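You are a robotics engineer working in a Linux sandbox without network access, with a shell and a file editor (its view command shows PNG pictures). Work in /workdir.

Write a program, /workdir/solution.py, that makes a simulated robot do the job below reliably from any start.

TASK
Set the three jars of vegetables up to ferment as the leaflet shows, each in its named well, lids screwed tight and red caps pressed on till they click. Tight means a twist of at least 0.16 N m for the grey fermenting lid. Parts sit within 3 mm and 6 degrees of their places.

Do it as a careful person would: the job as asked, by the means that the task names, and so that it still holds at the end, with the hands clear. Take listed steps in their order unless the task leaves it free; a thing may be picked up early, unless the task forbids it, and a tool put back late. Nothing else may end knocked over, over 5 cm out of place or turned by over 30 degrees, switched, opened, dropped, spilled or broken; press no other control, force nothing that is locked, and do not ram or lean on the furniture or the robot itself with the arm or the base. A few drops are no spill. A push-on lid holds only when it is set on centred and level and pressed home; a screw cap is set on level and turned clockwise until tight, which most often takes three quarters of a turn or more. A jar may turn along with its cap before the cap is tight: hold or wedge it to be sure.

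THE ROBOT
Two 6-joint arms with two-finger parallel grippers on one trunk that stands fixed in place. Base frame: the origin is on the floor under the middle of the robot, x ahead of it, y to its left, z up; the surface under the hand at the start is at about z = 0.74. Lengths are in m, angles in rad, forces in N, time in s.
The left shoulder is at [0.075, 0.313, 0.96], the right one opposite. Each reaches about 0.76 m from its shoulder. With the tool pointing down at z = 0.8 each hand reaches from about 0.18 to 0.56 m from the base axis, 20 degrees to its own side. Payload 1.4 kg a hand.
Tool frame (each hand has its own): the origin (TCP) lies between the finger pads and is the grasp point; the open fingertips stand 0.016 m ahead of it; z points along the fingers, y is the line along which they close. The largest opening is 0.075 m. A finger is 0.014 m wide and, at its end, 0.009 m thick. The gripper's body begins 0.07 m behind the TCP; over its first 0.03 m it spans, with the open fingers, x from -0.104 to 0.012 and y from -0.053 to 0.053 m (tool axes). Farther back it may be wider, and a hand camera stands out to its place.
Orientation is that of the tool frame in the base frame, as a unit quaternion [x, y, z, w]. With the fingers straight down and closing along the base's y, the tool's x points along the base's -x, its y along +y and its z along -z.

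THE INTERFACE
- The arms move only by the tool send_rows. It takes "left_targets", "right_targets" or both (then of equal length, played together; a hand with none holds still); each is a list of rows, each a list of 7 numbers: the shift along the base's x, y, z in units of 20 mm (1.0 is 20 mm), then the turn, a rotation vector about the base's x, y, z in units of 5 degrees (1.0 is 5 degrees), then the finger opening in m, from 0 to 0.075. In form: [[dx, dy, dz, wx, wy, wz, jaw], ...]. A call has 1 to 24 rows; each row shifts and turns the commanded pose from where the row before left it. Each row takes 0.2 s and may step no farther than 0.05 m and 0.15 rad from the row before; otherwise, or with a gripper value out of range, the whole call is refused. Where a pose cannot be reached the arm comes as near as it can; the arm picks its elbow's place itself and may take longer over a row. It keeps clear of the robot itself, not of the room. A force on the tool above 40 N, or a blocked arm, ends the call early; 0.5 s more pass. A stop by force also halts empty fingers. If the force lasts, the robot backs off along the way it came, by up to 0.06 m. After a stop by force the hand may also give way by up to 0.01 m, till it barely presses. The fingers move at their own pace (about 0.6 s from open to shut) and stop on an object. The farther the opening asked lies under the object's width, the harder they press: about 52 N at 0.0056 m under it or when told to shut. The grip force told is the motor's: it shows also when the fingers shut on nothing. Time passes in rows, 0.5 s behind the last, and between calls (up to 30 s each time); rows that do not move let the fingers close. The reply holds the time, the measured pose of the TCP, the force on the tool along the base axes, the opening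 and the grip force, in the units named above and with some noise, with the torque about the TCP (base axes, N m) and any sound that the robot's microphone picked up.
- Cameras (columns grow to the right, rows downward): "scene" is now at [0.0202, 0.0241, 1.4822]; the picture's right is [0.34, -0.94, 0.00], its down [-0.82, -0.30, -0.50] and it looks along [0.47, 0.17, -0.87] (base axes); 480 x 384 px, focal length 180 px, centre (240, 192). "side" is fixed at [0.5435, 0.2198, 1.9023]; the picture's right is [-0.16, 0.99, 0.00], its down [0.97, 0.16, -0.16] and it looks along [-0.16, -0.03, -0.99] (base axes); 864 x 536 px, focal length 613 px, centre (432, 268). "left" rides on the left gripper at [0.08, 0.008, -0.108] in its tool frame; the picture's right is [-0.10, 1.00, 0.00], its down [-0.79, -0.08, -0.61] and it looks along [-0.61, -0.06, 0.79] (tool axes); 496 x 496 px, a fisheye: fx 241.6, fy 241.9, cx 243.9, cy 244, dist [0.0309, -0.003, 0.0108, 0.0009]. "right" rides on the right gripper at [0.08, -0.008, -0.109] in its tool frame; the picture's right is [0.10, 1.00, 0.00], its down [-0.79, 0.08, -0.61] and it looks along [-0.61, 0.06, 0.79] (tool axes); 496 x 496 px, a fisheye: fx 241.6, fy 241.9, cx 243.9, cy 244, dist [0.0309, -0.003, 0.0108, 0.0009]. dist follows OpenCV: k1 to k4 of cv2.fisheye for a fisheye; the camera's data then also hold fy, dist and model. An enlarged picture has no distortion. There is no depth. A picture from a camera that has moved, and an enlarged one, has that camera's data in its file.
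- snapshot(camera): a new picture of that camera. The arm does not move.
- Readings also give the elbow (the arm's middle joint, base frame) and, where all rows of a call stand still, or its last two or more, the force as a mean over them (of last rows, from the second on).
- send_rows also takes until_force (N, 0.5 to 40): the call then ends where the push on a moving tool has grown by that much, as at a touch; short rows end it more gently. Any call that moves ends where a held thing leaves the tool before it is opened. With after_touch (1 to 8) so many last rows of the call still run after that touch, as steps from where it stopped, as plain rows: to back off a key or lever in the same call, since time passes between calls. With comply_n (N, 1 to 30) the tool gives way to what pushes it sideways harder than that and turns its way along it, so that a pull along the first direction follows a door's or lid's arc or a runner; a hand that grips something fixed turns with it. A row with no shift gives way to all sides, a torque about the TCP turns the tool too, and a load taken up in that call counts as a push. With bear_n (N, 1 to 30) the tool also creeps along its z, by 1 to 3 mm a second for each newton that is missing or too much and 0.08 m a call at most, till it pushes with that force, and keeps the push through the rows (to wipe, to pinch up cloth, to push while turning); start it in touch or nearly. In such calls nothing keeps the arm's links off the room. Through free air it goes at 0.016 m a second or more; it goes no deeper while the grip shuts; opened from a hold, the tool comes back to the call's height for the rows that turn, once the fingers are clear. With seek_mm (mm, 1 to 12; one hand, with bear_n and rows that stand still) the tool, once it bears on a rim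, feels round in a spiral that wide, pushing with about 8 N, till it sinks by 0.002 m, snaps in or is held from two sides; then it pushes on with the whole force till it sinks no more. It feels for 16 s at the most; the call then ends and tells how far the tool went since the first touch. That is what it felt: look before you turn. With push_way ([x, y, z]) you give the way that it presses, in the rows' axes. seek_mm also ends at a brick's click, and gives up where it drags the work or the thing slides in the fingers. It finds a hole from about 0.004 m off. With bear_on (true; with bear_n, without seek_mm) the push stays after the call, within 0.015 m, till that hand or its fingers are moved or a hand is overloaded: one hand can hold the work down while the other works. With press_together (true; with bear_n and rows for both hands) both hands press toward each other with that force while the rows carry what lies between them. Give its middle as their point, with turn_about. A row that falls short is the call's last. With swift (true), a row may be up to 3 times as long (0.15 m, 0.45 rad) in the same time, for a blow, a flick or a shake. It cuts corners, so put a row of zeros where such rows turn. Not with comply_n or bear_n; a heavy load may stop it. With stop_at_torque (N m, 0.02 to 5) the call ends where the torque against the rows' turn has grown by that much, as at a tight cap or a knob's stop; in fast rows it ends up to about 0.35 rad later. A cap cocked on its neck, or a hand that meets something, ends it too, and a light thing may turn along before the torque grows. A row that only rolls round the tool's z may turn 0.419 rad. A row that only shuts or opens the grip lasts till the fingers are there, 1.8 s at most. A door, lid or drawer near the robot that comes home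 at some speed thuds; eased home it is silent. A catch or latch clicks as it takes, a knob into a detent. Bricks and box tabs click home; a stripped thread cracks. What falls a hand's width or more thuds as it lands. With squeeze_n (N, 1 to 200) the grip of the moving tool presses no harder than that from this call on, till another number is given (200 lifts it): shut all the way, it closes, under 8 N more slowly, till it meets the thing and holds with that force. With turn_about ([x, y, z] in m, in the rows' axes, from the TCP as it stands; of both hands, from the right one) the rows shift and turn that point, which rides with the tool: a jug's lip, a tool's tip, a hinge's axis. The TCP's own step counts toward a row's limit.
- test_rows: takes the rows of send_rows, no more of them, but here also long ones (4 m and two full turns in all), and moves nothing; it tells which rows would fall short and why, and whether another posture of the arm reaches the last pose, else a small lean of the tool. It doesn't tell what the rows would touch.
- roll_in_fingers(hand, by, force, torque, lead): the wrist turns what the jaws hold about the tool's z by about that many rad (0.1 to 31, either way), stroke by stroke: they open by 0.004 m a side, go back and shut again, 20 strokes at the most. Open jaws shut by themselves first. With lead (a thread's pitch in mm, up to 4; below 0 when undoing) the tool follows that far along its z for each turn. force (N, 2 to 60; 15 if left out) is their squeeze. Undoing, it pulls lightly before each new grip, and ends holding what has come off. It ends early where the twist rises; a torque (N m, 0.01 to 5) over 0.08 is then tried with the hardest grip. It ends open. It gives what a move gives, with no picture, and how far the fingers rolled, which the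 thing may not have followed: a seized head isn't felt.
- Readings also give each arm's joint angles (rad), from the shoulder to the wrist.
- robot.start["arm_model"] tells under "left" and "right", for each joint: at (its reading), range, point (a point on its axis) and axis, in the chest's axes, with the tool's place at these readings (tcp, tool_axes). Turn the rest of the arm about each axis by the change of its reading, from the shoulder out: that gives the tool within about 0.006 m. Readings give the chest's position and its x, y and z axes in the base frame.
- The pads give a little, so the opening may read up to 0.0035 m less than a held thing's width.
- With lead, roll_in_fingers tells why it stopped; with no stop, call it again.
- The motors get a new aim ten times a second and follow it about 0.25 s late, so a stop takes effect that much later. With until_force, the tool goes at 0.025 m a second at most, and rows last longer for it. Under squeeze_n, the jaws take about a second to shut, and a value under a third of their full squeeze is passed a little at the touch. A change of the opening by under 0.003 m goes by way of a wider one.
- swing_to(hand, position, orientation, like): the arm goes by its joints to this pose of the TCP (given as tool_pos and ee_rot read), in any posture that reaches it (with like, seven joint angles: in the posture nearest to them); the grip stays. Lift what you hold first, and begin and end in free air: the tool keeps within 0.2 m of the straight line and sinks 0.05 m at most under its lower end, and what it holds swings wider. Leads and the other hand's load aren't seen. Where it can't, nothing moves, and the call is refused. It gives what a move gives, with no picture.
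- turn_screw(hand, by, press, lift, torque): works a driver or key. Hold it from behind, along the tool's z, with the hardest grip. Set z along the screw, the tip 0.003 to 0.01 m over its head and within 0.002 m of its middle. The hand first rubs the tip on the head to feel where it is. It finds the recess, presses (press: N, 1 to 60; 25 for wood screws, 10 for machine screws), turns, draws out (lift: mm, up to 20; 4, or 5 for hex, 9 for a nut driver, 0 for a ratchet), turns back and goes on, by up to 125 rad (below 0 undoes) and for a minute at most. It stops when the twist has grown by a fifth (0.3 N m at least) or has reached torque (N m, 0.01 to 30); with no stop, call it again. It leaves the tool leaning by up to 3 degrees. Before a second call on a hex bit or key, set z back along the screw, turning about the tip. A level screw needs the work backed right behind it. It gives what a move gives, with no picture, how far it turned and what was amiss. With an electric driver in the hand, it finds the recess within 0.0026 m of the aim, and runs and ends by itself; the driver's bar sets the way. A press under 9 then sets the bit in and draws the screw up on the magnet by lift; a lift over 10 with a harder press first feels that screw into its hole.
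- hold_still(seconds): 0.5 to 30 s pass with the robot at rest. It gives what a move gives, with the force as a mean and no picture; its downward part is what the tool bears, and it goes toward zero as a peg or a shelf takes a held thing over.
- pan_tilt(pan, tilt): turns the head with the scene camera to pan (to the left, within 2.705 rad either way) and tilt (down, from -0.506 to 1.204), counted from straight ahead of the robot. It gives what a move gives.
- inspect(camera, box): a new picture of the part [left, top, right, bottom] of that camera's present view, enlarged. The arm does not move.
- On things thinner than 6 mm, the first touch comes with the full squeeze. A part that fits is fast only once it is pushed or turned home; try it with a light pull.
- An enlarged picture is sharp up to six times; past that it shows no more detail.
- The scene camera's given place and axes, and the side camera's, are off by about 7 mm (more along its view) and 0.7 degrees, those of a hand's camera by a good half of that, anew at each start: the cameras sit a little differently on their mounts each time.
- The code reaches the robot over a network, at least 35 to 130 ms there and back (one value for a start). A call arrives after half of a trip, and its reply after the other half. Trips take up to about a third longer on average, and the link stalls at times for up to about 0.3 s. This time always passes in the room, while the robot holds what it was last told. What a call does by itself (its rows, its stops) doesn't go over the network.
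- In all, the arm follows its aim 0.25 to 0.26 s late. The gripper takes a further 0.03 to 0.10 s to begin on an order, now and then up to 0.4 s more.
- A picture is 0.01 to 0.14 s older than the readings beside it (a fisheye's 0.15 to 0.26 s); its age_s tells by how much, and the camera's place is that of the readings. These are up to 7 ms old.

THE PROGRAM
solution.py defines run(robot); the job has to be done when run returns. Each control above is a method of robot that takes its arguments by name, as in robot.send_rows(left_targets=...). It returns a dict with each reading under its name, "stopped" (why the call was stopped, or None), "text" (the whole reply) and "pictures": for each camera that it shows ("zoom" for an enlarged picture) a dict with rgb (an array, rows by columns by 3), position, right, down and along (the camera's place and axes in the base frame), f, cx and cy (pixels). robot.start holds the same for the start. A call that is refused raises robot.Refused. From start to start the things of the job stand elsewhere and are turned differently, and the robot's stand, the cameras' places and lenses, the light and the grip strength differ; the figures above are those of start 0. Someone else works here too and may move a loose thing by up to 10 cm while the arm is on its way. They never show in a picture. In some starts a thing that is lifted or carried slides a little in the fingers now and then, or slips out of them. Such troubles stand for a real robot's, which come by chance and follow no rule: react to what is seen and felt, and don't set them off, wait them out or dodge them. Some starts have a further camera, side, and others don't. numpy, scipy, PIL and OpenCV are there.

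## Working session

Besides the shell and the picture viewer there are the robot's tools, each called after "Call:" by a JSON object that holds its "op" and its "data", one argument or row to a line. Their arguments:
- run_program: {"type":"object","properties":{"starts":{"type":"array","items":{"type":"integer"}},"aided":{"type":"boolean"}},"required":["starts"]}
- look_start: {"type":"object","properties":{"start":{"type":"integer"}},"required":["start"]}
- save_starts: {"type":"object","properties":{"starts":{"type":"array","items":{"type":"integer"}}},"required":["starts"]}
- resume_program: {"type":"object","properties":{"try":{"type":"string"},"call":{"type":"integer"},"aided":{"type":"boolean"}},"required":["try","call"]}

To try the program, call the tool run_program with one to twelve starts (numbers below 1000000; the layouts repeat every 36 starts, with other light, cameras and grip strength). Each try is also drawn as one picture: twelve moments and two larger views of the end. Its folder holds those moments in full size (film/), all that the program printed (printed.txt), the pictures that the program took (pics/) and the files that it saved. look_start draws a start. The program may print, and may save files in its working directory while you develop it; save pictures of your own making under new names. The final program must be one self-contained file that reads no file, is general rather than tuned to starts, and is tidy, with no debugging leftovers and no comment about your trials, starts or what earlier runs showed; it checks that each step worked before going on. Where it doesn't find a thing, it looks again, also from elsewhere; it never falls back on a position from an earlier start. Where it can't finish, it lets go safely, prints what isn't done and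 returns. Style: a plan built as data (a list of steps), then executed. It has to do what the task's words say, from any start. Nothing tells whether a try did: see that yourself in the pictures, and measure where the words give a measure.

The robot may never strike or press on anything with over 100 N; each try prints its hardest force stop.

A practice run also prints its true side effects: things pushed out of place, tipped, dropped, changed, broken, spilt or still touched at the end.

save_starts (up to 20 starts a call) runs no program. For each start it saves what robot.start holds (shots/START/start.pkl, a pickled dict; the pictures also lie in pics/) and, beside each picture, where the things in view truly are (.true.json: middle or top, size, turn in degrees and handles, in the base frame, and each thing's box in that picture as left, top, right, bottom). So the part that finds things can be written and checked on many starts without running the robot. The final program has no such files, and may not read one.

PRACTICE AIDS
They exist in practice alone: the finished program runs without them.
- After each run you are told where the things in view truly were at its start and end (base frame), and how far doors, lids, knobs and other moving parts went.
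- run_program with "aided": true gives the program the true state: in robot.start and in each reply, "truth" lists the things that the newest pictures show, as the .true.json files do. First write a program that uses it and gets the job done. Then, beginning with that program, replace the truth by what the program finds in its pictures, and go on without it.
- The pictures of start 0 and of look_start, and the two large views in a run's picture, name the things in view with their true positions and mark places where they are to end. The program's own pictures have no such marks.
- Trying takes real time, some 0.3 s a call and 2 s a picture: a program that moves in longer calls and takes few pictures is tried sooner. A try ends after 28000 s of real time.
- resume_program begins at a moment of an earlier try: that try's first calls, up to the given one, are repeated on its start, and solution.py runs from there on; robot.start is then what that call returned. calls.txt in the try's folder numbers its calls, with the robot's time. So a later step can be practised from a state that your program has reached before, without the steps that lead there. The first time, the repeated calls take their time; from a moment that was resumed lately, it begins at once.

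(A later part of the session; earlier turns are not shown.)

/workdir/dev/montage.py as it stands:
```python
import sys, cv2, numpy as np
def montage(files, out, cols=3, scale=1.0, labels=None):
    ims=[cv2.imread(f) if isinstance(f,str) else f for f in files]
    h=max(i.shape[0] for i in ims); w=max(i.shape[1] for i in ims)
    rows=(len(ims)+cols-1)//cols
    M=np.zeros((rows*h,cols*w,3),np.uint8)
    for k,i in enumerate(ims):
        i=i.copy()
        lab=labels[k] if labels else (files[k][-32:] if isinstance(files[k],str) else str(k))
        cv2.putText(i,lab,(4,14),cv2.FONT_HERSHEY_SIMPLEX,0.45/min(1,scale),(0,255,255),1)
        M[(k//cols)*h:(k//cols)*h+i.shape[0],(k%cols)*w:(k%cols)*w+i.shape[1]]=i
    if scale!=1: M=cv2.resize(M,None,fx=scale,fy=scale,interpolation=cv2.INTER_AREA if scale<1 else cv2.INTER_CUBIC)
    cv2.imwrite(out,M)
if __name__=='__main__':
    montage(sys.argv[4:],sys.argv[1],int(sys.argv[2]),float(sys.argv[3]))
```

```bash
cd /workdir/dev; cat src/70_job.py
```

```text
# ---------------------------------------------------------------------------- the job

@dataclass
class Step:
    """One entry of the plan: a method of the Worker, and for "fit" the part and its jar."""
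    action: str
    kind: str = ""
    vegetable: str = ""
    tries: int = 0
    done: bool = False

    def __str__(self):
        return f"{self.kind} for the {self.vegetable}" if self.kind else self.action.replace("_", " ")


def make_plan():
    """The leaflet's steps in its order, each for the three jars."""
    def fit(*kinds):
        return [Step("fit", kind, vegetable) for kind in kinds for vegetable in VEGETABLES]

    return [Step("look_round"), Step("make_room"), *fit("jar", "weight", "lid"),
            Step("make_room"), *fit("airlock", "float", "cap"), Step("look_round")]


def fills_grip(arm):
    return abs(arm.opening - arm.part.width + 0.001) < 0.004


def is_tight(twists):
    return sum(twist > TIGHT_TWIST for twist in twists) >= 2 or max(twists, default=0) > 1.6 * TIGHT_TWIST


def seat_on(thing, base):
    """Where a thing's foot is in the frame of its base."""
    return (inverse(base.frame) @ thing.frame)[:3, 3]


def is_inside(thing, base):
    """Whether a part has passed the mouth of its base."""
    foot = seat_on(thing, base)
    return norm(foot[:2]) < 0.006 and foot[2] < PARTS[thing.kind].mouth - 0.0045


def in_grip(arm, height):
    """A point of the held part's axis, in the tool's frame."""
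    return carry(inverse(arm.frame) @ arm.held.frame, height * UP)


def tilt_of(arm):
    """How the hand leans when the part that it holds is upright."""
    axis = (inverse(arm.frame) @ arm.held.frame)[:3, 2]
    return np.array([np.arctan2(-axis[0], -axis[2])])


def holding_for(arm, base, grasp):
    """A function that gives the tool pose which has the held part's foot so high on base()."""
    def tool(height):
        seat = inverse(arm.frame) @ arm.held.frame
        mismatch = (grasp @ seat)[:2, :2]
        twirl = np.arctan2(mismatch[1, 0] - mismatch[0, 1], np.trace(mismatch))
        return base() @ pose(height * UP) @ spin(twirl) @ inverse(seat)
    return tool


class Worker:
    """Carries out the steps of the plan, checking each by sight and by feel."""

    MOST_TRIES = 8

    def __init__(self, robot):
        self.robot, belief = robot, Belief()
        self.arms = {side: Arm(robot, belief, side) for side in ARM_FOOT}
        self.sight = Sight(robot, belief, self.arms)
        self.planner = Planner(self.sight)
        self.trouble, self.last_aim, self.last_base = None, None, None
        self.fumbles, self.excused, self.combed_for = 0, set(), set()

    # ---- getting about

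    @staticmethod
    def park_joints(arm):
        way = np.sign(ARM_FOOT[arm.side][1])
        return solve_joints(arm.side, pose([0.1, 0.62 * way, 1.02], pointing(1.45 * way, 0.25)))

    def park(self, arm):
        if not arm.parked:
            goal = self.park_joints(arm)
            arm.travel([goal] if self.sight.table is None else self.planner.route(arm, goal, np.inf))
            arm.parked = True

    def go_over(self, arm, aim, thing=None):
        """Takes a hand to the pose aim(), pausing higher up for a look while its place is vague."""
        for other in self.arms.values():
            if other is not arm:
                self.park(other)
        self.last_aim = arm.side, aim()
        for height in (0.1, 0.05):
            if thing and arm.doubt(arm.joints_for(aim()), thing) > 0.006:
                inward = unit((ARM_FOOT[arm.side] - aim()[:3, 3]) * [1, 1, 0])
                stops = arm.joints_for(pose(height * UP + np.arange(0, 0.2, 0.02)[:, None] * inward) @ aim())
                stops = stops[joint_room(stops) > 0.05]
                if len(stops):
                    gaps = self.planner.gaps(arm, stops, WIDE_OPEN, self.planner.obstacles())
                    arm.travel(self.planner.route(arm, stops[gaps.clip(None, 0.015).argmax()]))
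                    self.sight.glance(arm.side)
        arm.travel(self.planner.route(arm, arm.joints_for(aim())))

    # ---- looking

    def lost(self):
        return {thing for thing in self.sight.things if thing.kind in PARTS and not thing.known}

    def look_round(self, step=None):
        """Looks the table over with the head's camera and, for what that does not show, with the hands'."""
        for arm in self.arms.values():
            self.park(arm)
        if self.sight.table is None or not self.sight.one("well").known:
            self.robot.pan_tilt(pan=0.25 + 0.1 * np.sin(2.0 * step.tries - 2.0) if step else 0.25, tilt=0.9)
            self.robot.hold_still(seconds=0.5)
        self.sight.survey()
        if self.lost() - self.combed_for:
            self.combed_for = self.lost()
            last_seen = next(iter(self.lost())).pivot[:3, 3]
            for corners in sorted(self.sight.cells(2, 5), key=lambda corners: norm(corners.mean(0) - last_seen)):
                arm, tool = self.planner.viewpoint(corners.mean(0))
                if arm and self.lost():
                    arm.jaw = WIDE_OPEN
                    self.go_over(arm, lambda: tool)
                    self.sight.comb(arm.side, corners)
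            self.combed_for = self.lost()

    def check_loose(self, arm, thing):
        """Makes sure from where the hand hovers that a thing and its neighbours are there, and measures it closely."""
        before = thing.middle
        look, verdicts = self.sight.glance(arm.side)
        said = self.sight.peer(arm.side, [thing])[thing], verdicts.get(thing)
        if said[0] is False or said == (None, False):
            self.sight.lose(thing)
            self.sight.search([look], [thing.kind], before)
            if not thing.known:
                self.sight.mirages.append((thing.kind, before))
            raise (Moved if thing.known else Trouble)(f"the {thing.kind} is not where it was")
        gone = {other for other, there in verdicts.items() if there is False and other.is_loose()} - self.excused - {thing}
        if gone:
            self.excused |= gone
            raise Trouble(f"a {gone.pop().kind} is not where it was")
        if norm(thing.middle - before) > 0.012:
            raise Moved(f"the {thing.kind} has shifted")

    def check_base(self, arm, base):
        """Makes sure that what the held part goes onto is there, and measures both closely."""
        verdicts = self.sight.glance(arm.side)[1]
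        closely = self.sight.peer(arm.side, [base, arm.held])
        if closely[base] is False and not verdicts.get(base):
            if base.kind == "airlock":
                self.sight.lose(base)
            if base.kind == "airlock" or not verdicts.get(self.sight.one("stand")):
                raise Trouble(f"the {base.kind} is not where it was")
        if closely[arm.held] is False and not verdicts.get(arm.held):
            raise Trouble(f"the {arm.held.kind} has turned in the fingers")

    def check_seat(self, arm, thing, base, strict):
        """Looks whether a part that was let go sits in its place."""
        part = PARTS[thing.kind]
        seen = self.sight.peer(arm.side, [thing], [base])[thing]
        for height in (part.seat, part.mouth - 0.012, part.mouth):
            if not seen:
                thing.put(base, pose(height * UP), spreads(2, 3, 3), spreads(2, 3, 4))
                seen = self.sight.glance(arm.side)[1].get(thing)
        if not seen:
            self.leave_on(thing, base, part.seat)
        if seen is False and thing.kind in ("airlock", "float", "cap"):
            self.sight.lose(thing)
            raise Trouble(f"the {thing.kind} is not on the {base.kind}")
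        seat = inverse(base.frame) @ thing.frame
        aside, over = norm(carry(seat, thing.shape.height / 2 * UP)[:2]), seat[2, 3] - part.seat
        if over > 0.008 or strict and (over > 0.0025 or lean(seat) > 4.5 * DEG or aside > 0.0024 and thing.kind == "weight"):
            raise Moved(f"the {thing.kind} sits {aside / MM:.1f} mm aside, {over / MM:.1f} mm high and leans {lean(seat) / DEG:.0f} degrees")
        thing.home = True

    # ---- taking and leaving

    def pick(self, move):
        arm, thing, part = move.arm, move.thing, move.part
        opening = part.opening if thing.is_loose() else min(part.width + part.wider + 0.004, WIDE_OPEN)

        def grasp(height=0.0):
            return raised(thing.frame @ move.grasp, height)

        arm.jaw = opening if arm.side in self.sight.aimed else WIDE_OPEN
        self.go_over(arm, lambda: grasp(part.hover), thing)
        if arm.side not in self.sight.aimed:
            self.sight.aim_camera(arm)
        if arm.jaw != opening:
            arm.grip(opening)
        if thing.is_loose():
            self.check_loose(arm, thing)
        else:
            self.sight.glance(arm.side)
        arm.settle(grasp(part.hover), GRASP_POINT, 3 * MM)
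        arm.glide(grasp(0.002))
        if self.sight.peer(arm.side, [thing])[thing] is False and thing.is_loose():
            self.sight.lose(thing)
            raise Trouble(f"the {thing.kind} is not between the fingers")
        arm.settle(grasp(), GRASP_POINT, 1.3 * MM)
        self.take_up(arm, thing, part)
        self.fumbles = 0

    @staticmethod
    def take_up(arm, thing, part):
        """Shuts the fingers on a thing, which squares it up between the pads."""
        arm.part = part
        arm.grip(0.0)
        if not fills_grip(arm):
            raise Hindered(f"the fingers shut to {arm.opening:.4f} m on the {thing.kind}")
        seat = inverse(arm.frame) @ thing.frame
        axis = seat[:3, 2]
        square = turn(np.cross(axis, unit(axis * [1, 0, 1]))) @ seat[:3, :3]
        point = carry(seat, part.grasp * UP) * [1, 0, 1]
        thing.put(arm, pose(point, square) @ pose(-part.grasp * UP),
                  np.array([1.0 * MM, 0.4 * MM, 1.0 * MM, 0.6 * DEG, 0.6 * DEG, 0.6 * DEG]),
                  np.array([5 * MM, 0.3 * MM, 5 * MM, 0.5 * DEG, 8 * DEG, 0.5 * DEG]), point)
        arm.held = thing

    @staticmethod
    def let_go(arm, wider):
        arm.held = None
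        arm.grip(min(arm.part.width + wider, WIDE_OPEN))

    def leave_on(self, thing, base, height):
        """Takes a part to rest on its base, which may have shifted under it."""
        if base.kind == "jar":
            self.sight.belief.loosen(base.part, spreads(1.2, 0, 0))
        thing.put(base, pose(height * UP), spreads(*PARTS[thing.kind].play), spreads(2, 4, 3))

    def set_on_table(self, arm, spot):
        thing = arm.held
        grasp = self.planner.grasps(arm, thing, pose(spot), arm.part, tilt_of(arm))[1][0]
        tool = holding_for(arm, lambda: pose(spot), grasp)
        arm.rise(0.025)
        self.go_over(arm, lambda: tool(0.02))
        self.sight.glance(arm.side)
        self.sight.peer(arm.side, [thing])
        arm.glide(tool(0.004))
        arm.settle(tool(0.004), in_grip(arm, 0), 3 * MM)
        for _ in range(3):
            if thing.frame[2, 3] > TABLE_Z + 0.0005 and arm.felt()[0][2] < 6:
                arm.shift(-(thing.frame[2, 3] - TABLE_Z + 0.001) * UP, in_grip(arm, 0), free=False)
        self.sight.lay(thing, pose([*thing.frame[:2, 3], TABLE_Z]), 2)
        self.let_go(arm, 0.02)
        arm.rise(arm.part.hover)
        if self.sight.peer(arm.side, [thing])[thing] is False:
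            self.sight.lose(thing)
            raise Trouble(f"the {thing.kind} does not stand where it was set")

    def put_down(self, arm):
        """Sets what a hand holds on the handiest free spot."""
        thing, tilt = arm.held, tilt_of(arm)
        spots = self.planner.free_spots(thing, arm, arm, self.planner.obstacles(), tilt[0])
        self.set_on_table(arm, min(spots, key=lambda spot: self.planner.grasps(arm, thing, pose(spot), arm.part, tilt)[0][0]))

    def make_room(self, step):
        """Moves the parts that the hands could not get at once the jars and what goes on them stand in the way."""
        for thing in self.sight.things:
            move = thing.is_loose() and self.planner.way_out(thing)
            if move:
                self.pick(move)
                self.set_on_table(move.arm, move.spot)

    # ---- fitting

    def lower_in(self, arm, base, tool):
        """Lines the held part up over the mouth of its base and lowers it in, anew if it catches on the rim."""
        thing, part = arm.held, arm.part
        over, inside = part.mouth + 0.004, max(part.mouth - 0.007, part.release)
        for _ in range(5):
            arm.glide(tool(over))
            for _ in range(3):
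                before = tool(over)
                self.sight.peer(arm.side, [base, thing])
                arm.settle(tool(over), in_grip(arm, 0), 1.1 * MM)
                if norm(carry(tool(over) - before, in_grip(arm, 0))) < 1.5 * MM:
                    break
            for _ in range(2):
                arm.shift(carry(tool(inside) - arm.frame, in_grip(arm, 0)), in_grip(arm, 0), free=False)
                if seat_on(thing, base)[2] < inside + 0.002:
                    return arm.glide(tool(part.release), 0.006, free=False)
                if arm.felt()[0][2] > 6:
                    break
        raise Hindered(f"the {thing.kind} does not go onto the {base.kind}")

    @staticmethod
    def turning(arm, angles):
        """Joints that turn the held lid clockwise by these angles along its thread."""
        axis = pose(arm.held.frame[:3, 3])
        return arm.joints_for(raised(axis @ spin(-angles) @ inverse(axis) @ arm.frame, -THREAD_PITCH * angles / (2 * np.pi)))

    def screw_down(self, arm, jar):
        """Turns the lid stroke by stroke until it is tight, pressing the jar into its well so that it stays."""
        tilt, first, last = self.planner.stroke(arm, arm.held)
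        turned, twists = 0.0, []
        while True:
            arm.rest()
            room = (tilt_and_heading(arm.frame)[1] - last + 0.5) % (2 * np.pi) - 0.5
            angles = np.arange(0, max(room, 0) + 0.045, 0.09)
            path, row = self.turning(arm, angles), 0
            while row + 1 < len(path) and not is_tight(twists):
                late = turned + angles[row] > 5 or max(twists, default=0) > TIGHT_TWIST / 2
                start, row = row, min(row + (5 if late else 10), len(path) - 1)
                arm.drive(path[start:row + 1], False, 30.0 if late else 14.0)
                twists.append(arm.felt()[1][2])
            arm.bear(0.0, path[row])
            turned += angles[row]
            if is_tight(twists):
                return
            if turned > 6 * np.pi:
                raise Trouble("the lid does not get tight")
            self.regrip(arm, jar, arm.part.held_at(first, tilt))

    def regrip(self, arm, jar, grasp):
        """Lets the lid go, turns the open hand back round it and takes it again."""
        lid, part = arm.held, arm.part
        axis = pose(lid.frame[:3, 3])
        self.leave_on(lid, jar, seat_on(lid, jar)[2])
        self.let_go(arm, WIDE_OPEN)
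        (tilt, heading), (new_tilt, new_heading) = (tilt_and_heading(frame) for frame in (arm.frame, grasp))
        headings = heading + np.linspace(0, (new_heading - heading + 0.5) % (2 * np.pi) - 0.5, 12)
        arm.travel(arm.joints_for(axis @ part.held_at(headings, np.linspace(tilt, new_tilt, 12))))
        self.sight.peer(arm.side, [lid])
        arm.settle(pose(lid.frame[:3, 3]) @ grasp, GRASP_POINT, 1.3 * MM)
        self.take_up(arm, lid, part)

    def drive_home(self, arm, base, tool):
        """Seats a part that has passed the mouth of its base: by screwing, by pressing or by centring it to drop."""
        thing, part, touching = arm.held, arm.part, arm.joints
        if thing.kind == "lid":
            arm.bear(part.press, touching)
            return self.screw_down(arm, base)
        if thing.kind == "cap":
            for force in (8.0, 14.0, 20.0, 26.0, 32.0):
                if not arm.clicked:
                    arm.bear(force, touching)
        elif part.press:
            for force in (part.press / 2, part.press):
                arm.bear(force, touching)
        if part.press:
            arm.rest()
        self.sight.peer(arm.side, [base, thing])
        if not part.press:
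            for _ in range(2):
                arm.settle(tool(part.release), in_grip(arm, thing.shape.height / 2), 0.8 * MM)
        if seat_on(thing, base)[2] > part.release + 0.004:
            raise Trouble(f"the {thing.kind} does not go home")

    def base_of(self, kind, vegetable):
        onto = PARTS[kind].onto
        return self.sight.one("well", vegetable) if onto == "well" else self.sitting(onto, vegetable)

    def sitting(self, kind, vegetable):
        """The part of this kind that sits on a vegetable's stack, if there is one."""
        base = self.base_of(kind, vegetable)
        return next((thing for thing in self.sight.all(kind) if base and thing.parent is base), None)

    def fetch(self, step, base):
        """Takes the step's part in hand, by way of the table where no arm can do it all; gives that arm."""
        for _ in range(4):
            sitting = self.sitting(step.kind, step.vegetable)
            things = [sitting] if sitting else [thing for thing in self.sight.all(step.kind)
                                                if thing.is_loose() and thing.colour in (step.kind, step.vegetable)]
            if not things:
                if step.tries % 3 == 2:
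                    self.combed_for, self.sight.mirages = set(), []
                raise Trouble(f"no {step.kind} is to be seen")
            move = self.planner.best_move(things, base)
            if not np.isfinite(move.cost):
                break
            self.pick(move)
            if move.spot is None:
                return move.arm
            self.set_on_table(move.arm, move.spot)
        raise Trouble(f"no {step.kind} is within reach")

    def fit(self, step):
        """Puts one part in its place."""
        base = self.last_base = self.base_of(step.kind, step.vegetable)
        arm = self.busy_arm()
        if arm and (arm.part != PARTS[step.kind] or arm.held.colour not in (step.kind, step.vegetable) or self.fumbles > 1):
            self.put_down(arm)
        arm = self.busy_arm() or self.fetch(step, base)
        thing, part, arm.clicked = arm.held, arm.part, False
        if is_inside(thing, base):
            tool = holding_for(arm, lambda: base.frame, inverse(base.frame) @ arm.frame)
            if thing.kind == "lid":
                arm.drive(self.turning(arm, -np.arange(0, 0.9, 0.09)), False, 14.0)
        else:
            arm.rise(0.025)
            cost, grasps = self.planner.fittings(arm, thing, base, tilt_of(arm))
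            if not np.isfinite(cost[0]):
                raise Trouble(f"the {thing.kind} cannot be fitted as it is held")
            tool = holding_for(arm, lambda: base.frame, grasps[0])
            self.go_over(arm, lambda: tool(part.mouth + 0.025), base)
            self.check_base(arm, base)
            self.lower_in(arm, base, tool)
        self.drive_home(arm, base, tool)
        self.leave_on(thing, base, part.seat)
        self.let_go(arm, part.wider)
        arm.rise(part.hover + 0.01)
        self.check_seat(arm, thing, base, strict=step.tries < self.MOST_TRIES / 2)
        if thing.kind == "cap" and not arm.clicked and step.tries < 3:
            thing.home = False
            raise Moved("the cap did not click")

    # ---- going through the plan

    def busy_arm(self):
        return next((arm for arm in self.arms.values() if arm.held), None)

    def free_hand(self, arm):
        """Finds out what a hand still holds, leaves a part that is in its place there, and draws the hand up."""
        thing, base = arm.held, self.last_base
        if thing:
            arm.grip(0.0)
            if not fills_grip(arm):
                self.sight.lose(thing)
                self.last_aim = arm.held = None
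            elif base and base.is_known() and base.kind == arm.part.onto and arm.part.press and is_inside(thing, base):
                self.leave_on(thing, base, seat_on(thing, base)[2])
                arm.held = None
        if not arm.held and not arm.jaw and arm.opening > 0.003:
            arm.grip(min(arm.opening + arm.part.wider, WIDE_OPEN))
        arm.rise(0.045)

    def recover(self):
        """After trouble: takes the hands out of the work and, if they are empty, looks everything over."""
        trouble, self.trouble = self.trouble, None
        for arm in self.arms.values():
            if not arm.parked:
                self.free_hand(arm)
        if isinstance(trouble, Hindered) and self.last_aim:
            self.planner.grudges.append(self.last_aim)
        self.fumbles += 1
        if not self.busy_arm() and self.sight.one("well").known:
            self.look_round()

    def is_done(self, step):
        if not step.kind:
            return step.done
        thing = self.sitting(step.kind, step.vegetable)
        return bool(thing and thing.home)

    def next_step(self, plan):
        """The first step that is still to do and can be done: all that comes before it on its jar is done."""
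        given_up = set()
        for step in plan:
            if not self.is_done(step) and step.vegetable not in given_up:
                if step.tries < self.MOST_TRIES:
                    return step
                if not self.sight.one("well").known:
                    break
                given_up |= {step.vegetable} - {""}
        return None

    def attempt(self, step):
        step.tries += 1
        try:
            if self.trouble:
                self.recover()
                step.tries -= 1
                return
            getattr(self, step.action)(step)
            step.done = True
        except (Trouble, self.robot.Refused, ArithmeticError, LookupError, ValueError, cv2.error) as trouble:
            print(f"{step}: {trouble}")
            self.trouble = None if isinstance(trouble, Moved) else trouble

    def finish(self):
        """Sets down what is still held and takes the hands clear."""
        for arm in self.arms.values():
            for _ in range(3):
                try:
                    if self.trouble and not arm.parked:
                        self.free_hand(arm)
                    if arm.held:
                        self.put_down(arm)
                    self.park(arm)
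                    break
                except (Trouble, self.robot.Refused, ValueError) as trouble:
                    print(f"clearing the {arm.side} hand: {trouble}")
                    self.trouble = trouble


def run(robot):
    plan, worker = make_plan(), Worker(robot)
    while step := worker.next_step(plan):
        worker.attempt(step)
    worker.finish()
    undone = [str(step) for step in plan if step.kind and not worker.is_done(step)]
    print("Not done: " + ", ".join(undone) if undone else "All three jars are set up.")
```

```bash
cd /workdir/dev; cat harness.py rp.py sm.py
```

```text
# ======================= dev harness
import os,sys,time,traceback,pickle
np.set_printoptions(precision=4,suppress=True,linewidth=170)
LOG=sys.stdout;DATA=None;T0=time.time();WRITE_OV=True
def log(*a): print(*a,file=LOG)
def f1(v,k=1e3): return '['+' '.join('%.1f'%(x*k) for x in np.ravel(v))+']'
def canvas(v,scale=1,gamma=1): return cv2.resize((255*(v.image[:,:,::-1]/255)**gamma).astype(np.uint8),None,fx=scale,fy=scale,interpolation=cv2.INTER_CUBIC)
def dots(im,px,scale=1,col=(0,255,0),r=.8):
    for x,y in (px+.5)*scale-.5:
        if abs(x)<5000 and abs(y)<5000: cv2.circle(im,(int(x*16),int(y*16)),int(16*r),col,-1,cv2.LINE_AA,4)
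    return im
class Counter:
    def __init__(s,robot,n=0): s.robot=robot;s.start=robot.start;s.Refused=robot.Refused;s.n=n;s.truth={};s.last=None
    def __getattr__(s,n):
        if n.startswith('__'): raise AttributeError(n)
        def f(**k):
            r=getattr(s.robot,n)(**k);s.n+=1;s.last=r
            if r.get('truth') and r.get('pictures'): s.truth=r['truth']
            if DATA:
                d=dict(r);d['pictures']={c:{a:b for a,b in p.items() if a!='rgb'} for c,p in r.get('pictures',{}).items()}
                pickle.dump((s.n,n,k,d),DATA);DATA.flush()
            for line in r.get('text','').split('\n'):
                if any(w in line.lower() for w in('sound','click','thud','crack','heard','stopped','short','reach','left the')): log('   TEXT',s.n,line[:300])
            return r
        return f
OWN={}
class Pick(pickle.Pickler):
    def persistent_id(s,o):
        if isinstance(o,Counter): return 'robot'
        if isinstance(o,type) and o.__module__==Counter.__module__ and o.__name__ in globals(): return 'cls '+o.__name__
    def reducer_override(s,o):
        if isinstance(o,View): return (object.__new__,(View,),{k:v for k,v in o.__dict__.items() if k in('focal','centre','fisheye','told','size')})
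        if type(o).__module__==Counter.__module__ and isinstance(o,Exception): return (type(o),(str(o),))
        return NotImplemented
def dump(o,f): Pick(open(f,'wb')).dump(o)
def undump(f,robot):
    u=pickle.Unpickler(open(f,'rb'));u.persistent_load=lambda i:robot if i=='robot' else globals()[i[4:]];return u.load()
def overlay(S,look,scale=1,only=None):
    im=canvas(look.view,scale,.8);m=cv2.resize(look.view.open,None,fx=scale,fy=scale)<128;im[m]=im[m]*.75;P=S.placed()
    for t,F in P:
        if (only and t not in only) or t.kind in('rack','leaflet') and only: continue
        r=S.visible_outline(look,t.shape,F,[e for e in P if e[0] is not t])[0]
        if len(r): dots(im,look.view.project(look.local(carry(F,r[::2,:3]))),scale,r=.6)
    return im
def wrap(cls,name):
    def deco(f):
        old=getattr(cls,name);setattr(cls,name,lambda s,*a,**k:f(old,s,*a,**k))
    return deco
NOTE=[]
@wrap(Sight,'absorb')
def _(old,s,look,seen,slopes,fit,*a):
    NOTE.append(fit);return old(s,look,seen,slopes,fit,*a)
def true_of(s,t):
    c=[x for x in (s.robot.truth or []) if x['name'].split()[-1]==t.kind and norm(np.array(x['centre'])-t.middle)<.03]
    return min(c,key=lambda x:norm(np.array(x['centre'])-t.middle)) if c else None
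@wrap(Sight,'observe')
def _(old,s,look,things):
    out=[];m=s.measure
    def meas(look,t,placed):
        NOTE.clear();v=m(look,t,placed)
        if v is not None:
            e=f'{t.kind[:3]}:'+('MISS' if not v else '%.2f'%NOTE[-1].share)
            if v and (len(things)<5 or norm(NOTE[-1].twist[:3])>.003): e+=f1(t.frame[:3,:3]@NOTE[-1].twist[:3])
            out.append(e)
        elif len(things)<5: out.append(f'{t.kind[:3]}:none')
        return v
    s.measure=meas
    try: v=old(s,look,things)
    finally: del s.measure
    tr=''
    if len(things)<5:
        for t in things:
            x=t.is_known() and true_of(s,t)
            if x: tr+=f" {t.kind[:3]}{'*' if t.in_hand() else ''}-true{f1(t.middle-x['centre'])} lean {lean(t.frame)/DEG:.1f}/{x['tilt']}"
    log(f'  look {s.robot.n}',' '.join(out),tr)
    if WRITE_OV: cv2.imwrite(f'ov/{s.robot.n:04d}.jpg',overlay(s,look,1,things if len(things)<5 else None))
    return v
@wrap(Sight,'lose')
def _(old,s,t):
    if t.known: log('  LOSE',t.kind,f1(t.middle))
    return old(s,t)
@wrap(Sight,'adopt')
def _(old,s,look,t):
    old(s,look,t);x=true_of(s,t);log('  FOUND',t.kind,f1(t.middle),'lean %.0f'%(lean(t.frame)/DEG),'share %.2f'%NOTE[-1].share,x and f1(t.middle-x['centre']))
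@wrap(Sight,'survey')
def _(old,s):
    old(s);log('  SURVEY missing',[t.kind for t in s.things if not t.known])
@wrap(Arm,'drive')
def _(old,s,path,free=True,press=0.):
    try: old(s,path,free,press)
    finally:
        T=chain(s.side,np.array([path[-1],s.joints]))[2];r=s.reply;h=''
        if s.held and not free:
            x=tru_(s.robot,s.held);h=f' foot {s.held.frame[2,3]*1e3:.1f} true {x}'
            if s.held.kind=='lid': h+=' jar %s'%(tru_(s.robot,s.held,'jar',.08),)
        log(f"  drv {s.robot.n} {s.side[0]} n{len(path)} at{f1(s.frame[:3,3])} miss{f1((T[1]-T[0])[:3,3])} F{f1(r[s.side+'_wrist_force'],1)} Tz {s.felt()[1][2]:.2f} w {s.opening*1e3:.1f}",'' if free else f'p{np.max(press):.0f}',h)
def tru_(robot,thing,kind=None,d=.03):
    c=[x for x in (robot.last or {}).get('truth') or [] if x['name'].split()[-1]==(kind or thing.kind) and norm(np.array(x['centre'])-thing.middle)<d]
    c.sort(key=lambda x:norm(np.array(x['centre'])-thing.middle))
    return c and ' '.join('%.0f'%v for v in (*np.array(c[0]['centre'])*1e3,c[0]['yaw'],c[0]['tilt']))
@wrap(Arm,'grip')
def _(old,s,*a,**k):
    p=s.frame;r=old(s,*a,**k);log(f"  grip {s.robot.n} {a} -> {s.opening*1e3:.1f} f {s.reply[s.side+'_finger_force']} moved{f1((s.frame-p)[:3,3])}");return r
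@wrap(Worker,'pick')
def _(old,s,m):
    z=m.grasp[:3,2];log(f'PICK {m.thing.kind} {m.arm.side} at{f1(m.thing.middle)} cost {m.cost:.2f} tilt {np.arccos(-z[2])/DEG:.0f} short {m.part.short} spot {m.spot}');return old(s,m)
@wrap(Worker,'attempt')
def _(old,s,step):
    if DATA: dump((s,PLAN),f'ck_{s.robot.n:04d}.pkl')
    log(f"STEP {step} {'(recover)' if s.trouble else ''} try {step.tries} call {s.robot.n} cpu {time.process_time():.0f} wall {time.time()-T0:.0f}")
    return old(s,step)
for _n in('fit','recover','look_round','make_room'):
    @wrap(Worker,_n)
    def _(old,s,*a):
        try: return old(s,*a)
        except Exception as e:
            log('TROUBLE',repr(e),'at',[f'{f.name}:{f.lineno}' for f in traceback.extract_tb(e.__traceback__) if f.name not in('_','<lambda>')])
            if not isinstance(e,Trouble): log(traceback.format_exc())
            raise
def report(W):
    S=W.sight
    for v in VEGETABLES:
        o=[]
        for k in PARTS:
            t=W.sitting(k,v)
            if t:
                x,b=true_of(S,t),true_of(S,t.parent);r=inverse(t.parent.frame)@t.frame
                o.append(f"{k} est{f1(r[:3,3]-PARTS[k].seat*UP)}"+(f" true{f1(np.array(x['centre'])-b['centre'])} t{x['tilt']}" if x and b else ''))
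        log('END',v,' | '.join(o))
def run(robot):
    global LOG,DATA,PLAN
    LOG=open('log.txt','w',buffering=1);DATA=open('replies.pkl','wb');os.makedirs('ov',exist_ok=True)
    d=dict(robot.start);pickle.dump(d,open('start.pkl','wb'))
    PLAN,worker=make_plan(),Worker(Counter(robot))
    PLAN=PLAN_FILTER(PLAN)
    try:
        HOOK(worker)
        while step:=worker.next_step(PLAN):
            worker.attempt(step)
            if time.time()-T0>WALL_LIMIT: log('WALL LIMIT');break
        worker.finish()
    except BaseException: log(traceback.format_exc());print('CRASH')
    dump((worker,PLAN),f'ck_{worker.robot.n:04d}.pkl');report(worker)
    undone=[str(step) for step in PLAN if step.kind and not worker.is_done(step)]
    log('UNDONE',undone,'calls',worker.robot.n,f'cpu {time.process_time():.0f} wall {time.time()-T0:.0f}');print('undone',len(undone))
PLAN_FILTER=lambda p:p
HOOK=lambda w:None
WALL_LIMIT=6000
"""offline: load sources + harness, replay a run from a checkpoint"""
import glob,os,json,pickle,types
os.environ.setdefault('OMP_NUM_THREADS','1')
for _f in [os.environ['CODE']] if 'CODE' in os.environ else sorted(glob.glob('/workdir/dev/src/*.py'))+['/workdir/dev/harness.py']: exec(compile(open(_f).read(),_f,'exec'))
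from montage import montage
WRITE_OV=False
class Refused(Exception): pass
class End(BaseException): pass
def rundir(r): return glob.glob(f'/workdir/runs/{r}')[0] if not r.startswith('/') else r
def replies(run):
    out={};f=open(rundir(run)+'/replies.pkl','rb')
    while True:
        try: n,name,k,d=pickle.load(f)
        except EOFError: return out
        out[n]=name,k,d
def picfiles(run,R=None):
    R=R or replies(run);fs=sorted((f for f in glob.glob(rundir(run)+'/pics/*.png') if '/000_' not in f),key=lambda f:int(f.split('/')[-1].split('_')[0]))
    ns=[n for n in R if R[n][0] in('snapshot','inspect')];assert len(fs)==len(ns),(len(fs),len(ns));return dict(zip(ns,fs))
class Replay:
    Refused=Refused
    def __init__(s,run,n=0,until=10**9): s.run=rundir(run);s.start=pickle.load(open(s.run+'/start.pkl','rb'));s.R=replies(run);s.n=n;s.until=until;s.files=picfiles(run,s.R)
    def reply(s,n):
        name,k,d=s.R[n];d=dict(d);d['pictures']={c:dict(p,rgb=cv2.imread(s.files[n])[:,:,::-1].copy()) for c,p in d['pictures'].items() if name in('snapshot','inspect')};return d
    def __getattr__(s,name):
        if name.startswith('__'): raise AttributeError(name)
        def f(**k):
            if s.n>=s.until or s.n+1 not in s.R: raise End('end')
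            if s.R[s.n+1][0]!=name: raise End(f'diverged at {s.n+1}: {name} vs {s.R[s.n+1][0]}')
            s.n+=1;return s.reply(s.n)
        return f
def checkpoints(run): return sorted(int(f[-8:-4]) for f in glob.glob(rundir(run)+'/ck_*.pkl'))
def restore(run,n,until=10**9):
    return undump(f'{rundir(run)}/ck_{n:04d}.pkl',Counter(Replay(run,n,until),n))
def replay(run,until,frm=None,quiet=False):
    """worker just before call until+1"""
    global LOG
    n=max(c for c in checkpoints(run) if c<=(until-1 if frm is None else frm));W,plan=restore(run,n,until);old=LOG
    if quiet: LOG=open(os.devnull,'w')
    try:
        while step:=W.next_step(plan): W.attempt(step)
    except End as e:
        if str(e)!='end': print(e)
    LOG=old;return W
import sys,glob,re
for d in sorted(glob.glob(f'/workdir/runs/{sys.argv[1]}_start*'),key=lambda d:int(d.split('start')[1])):
    print('==',d.split('/')[-1]);step=''
    for l in open(d+'/log.txt'):
        l=l.rstrip()
        if l.startswith('STEP'): step=re.sub(r' for the| cpu.*','',l[5:])
        elif l.startswith('TROUBLE'): print('  ',step,'|',l[8:200])
        elif l.startswith('  LOSE') or 'SURVEY' in l and '[]' not in l: print('     ',l.strip())
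        elif 'TEXT' in l and 'snap' not in l: print('     ',l.strip()[:160])
        elif l.startswith('PICK') and 'spot None' not in l and '-r' in sys.argv: print('     relay',l[5:120])
        elif l.startswith('END'):
            o=[]
            for p in l[4:].split(' | '):
                m=re.search(r'(\w+) est\[(\S+) (\S+) (\S+)\](?: true\[(\S+) (\S+) (\S+)\] t(\d+))?',p)
                if m:
                    e=(float(m[2])**2+float(m[3])**2)**.5;t=m[5] and (float(m[5])**2+float(m[6])**2)**.5
                    if e>2.0 or abs(float(m[4]))>1.5 or t and (t>2.3 or int(m[8])>2): o.append(m[0])
            if o: print('   END',l.split()[1],' | '.join(o))
        elif l.startswith(('UNDONE','Traceback','WALL')): print('  ',l[:200])
```

```bash
cd /workdir/dev; cat j3.py; cat st1.py; cat q2.py; cat q4.py; cat q3.py; ls /workdir/runs | tail -30; ls /workdir/shots | head -60; df -h /workdir | tail -1
```

```text
from j2 import *
parts={'cont side':(26.2,None,(30,65)),'glass side':(29,None,(35,82)),'cont far':(26.2,71,'far'),'cont near':(26.2,71,'near'),'out far':(25.5,104,'far'),'out near':(25.5,104,'near'),'out side':(25.5,104,'side'),'in far':(22.8,104,'far'),'in near':(22.8,104,'near'),'in side':(22.8,104,'side'),'well near':(30.2,17.7,'near')}
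res={}
for d in D:
    v=view(d);hl=inverse(d['heldF']);he=(inverse(d['heldF'])@d['cam'])[:3,3]
    for k,(r,z,w) in parts.items():
        J=d['jar'] if k[:4]!='well' else d['well'];T=inverse(d['cam'])@J;eye=inverse(T)[:3,3];f=np.arctan2(eye[1],eye[0]);away=np.hypot(*eye[:2])
        if z is None: zz=np.repeat(np.linspace(*w,20),2)*MM;a=f+np.arccos(r*MM/away)*np.tile([1,-1],20);tan=UP+0*a[:,None]
        else: a=f+np.radians({'near':np.arange(-45,46,3),'far':180+np.arange(-50,51,3),'side':np.r_[70:110:3,-110:-70:3]}[w]);zz=z*MM+0*a;tan=np.c_[-np.sin(a),np.cos(a),0*a]
        out=np.c_[np.cos(a),np.sin(a),0*a];rows=np.c_[r*MM*out+zz[:,None]*UP,tan]
        pts,px,nr=v.trace(T,rows);ok=v.shows(pts)&~hidden_by(SHAPES[d['held']],carry(hl@J,rows[:,:3]),he)
        if ok.sum()<12: continue
        off,tr=v.edges(px,nr,2.5);per=((v.project(carry(T,rows[:,:3]+MM*out))-px)*nr).sum(1)
        m=(off/per)[ok];res.setdefault((k,d['held']),[]).append((np.median(m),np.median(abs(m-np.median(m))),tr[ok].mean(),d['col']=='beet'))
for k in sorted(res): a=np.array(res[k]);print(k,len(a),'dr %.2f sd %.2f  mad %.2f trust %.2f'%(np.median(a[:,0]),a[:,0].std(),a[:,1].mean(),a[:,2].mean()),' beet %.2f'%np.median(a[a[:,3]>0,0]))
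print('jar-well z',np.mean([(inverse(d['well'])@d['jar'])[:3,3] for d in D],0)*1e3,np.std([(inverse(d['well'])@d['jar'])[:3,3] for d in D],0)*1e3)
import glob,re,sys,numpy as np,collections
np.set_printoptions(precision=1,suppress=True)
D=collections.defaultdict(list)
for d in sorted(g for a in sys.argv[1:] for g in glob.glob(f'/workdir/runs/{a}_start*')):
    k=0;side='l'
    for l in open(d+'/log.txt'):
        if l.startswith('STEP'): k=0
        m=re.match(r'  drv \d+ (\w)',l)
        if m: side=m[1]
        m=re.search(r' (\w+)-true\[(.*?)\].* (\w+)\*-true\[(.*?)\]',l)
        if m:
            k+=1
            if k==2: D[m[1],m[3]].append(np.array(m[2].split(),float)-np.array(m[4].split(),float))
for k,v in D.items():
    v=np.array(v);print(k,len(v),'mean',v.mean(0),'sd',v.std(0),'max',np.hypot(v[:,0],v[:,1]).max().round(1))
    if '-v' in sys.argv or k[0]=='jar': print('   x',np.sort(v[:,0]))
from rp import *
ims=[]
for run in sorted(glob.glob('/workdir/runs/02[01]_start*')):
    W,_=restore(run,checkpoints(run)[1]);R=W.robot.robot;n=min(n for n in R.R if R.R[n][0]=='snapshot');v=View(R.reply(n)['pictures']['scene']);T=W.sight.table
    im=canvas(v);px=v.project(carry(inverse(v.told),np.c_[T,[TABLE_Z]*4]));cv2.polylines(im,[px.round().astype(np.int32)],True,(0,255,0));cv2.putText(im,run[-8:],(100,130),0,.5,(0,255,255));ims.append(im[110:290,90:420])
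    print(run[-11:],norm(T[1]-T[0]).round(3),norm(T[2]-T[1]).round(3),T.mean(0).round(3))
cv2.imwrite('/tmp/m.png',np.vstack([np.hstack(ims[i:i+4]) for i in range(0,12,4)]))
from rp import *
import sys
a,b=int(sys.argv[2]),int(sys.argv[3])
@wrap(Arm,'drive')
def _(old,s,path,free=True,press=0.):
    if a<=s.robot.n+1<=b: print(s.robot.n+1,'from',s.joints.round(2),'to',np.array(path[-1]).round(2),'min elbow',np.array(path)[:,2].min().round(2),'sag',f1(s.sag[:6],1/DEG),f1(s.sag[6:]),'bent',f1(s.bent(s.joints),1/DEG), 'head %.0f'%(tilt_and_heading(s.frame)[1]/DEG))
    return old(s,path,free,press)
W=replay(sys.argv[1],b+1,a,quiet=True)
from rp import *
import sys
R=replies(sys.argv[1]);last={}
for n in R:
    for i,t in enumerate(R[n][2].get('truth') or []):
        if t['name']==sys.argv[2]:
            k=(tuple(t['centre']),t['tilt'])
            if k!=last.get(0): print(n,R[n][0],k,t['yaw'])
            last[0]=k
010_start1
010_start12
010_start15
010_start5
010_start8
010_start9
011_start5
012_start5
013_start5
014_start5
015_start5
016_start5
017_start5
018_start0
018_start1
018_start2
018_start3
019_start2
020_start0
020_start2
021_start1
021_start12
021_start15
021_start3
021_start4
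021_start5
021_start6
021_start7
021_start8
021_start9
0
1
10
11
12
13
14
15
16
17
2
3
4
5
6
7
8
9
/dev/vda        252G  3.3G   78G   4% /
```

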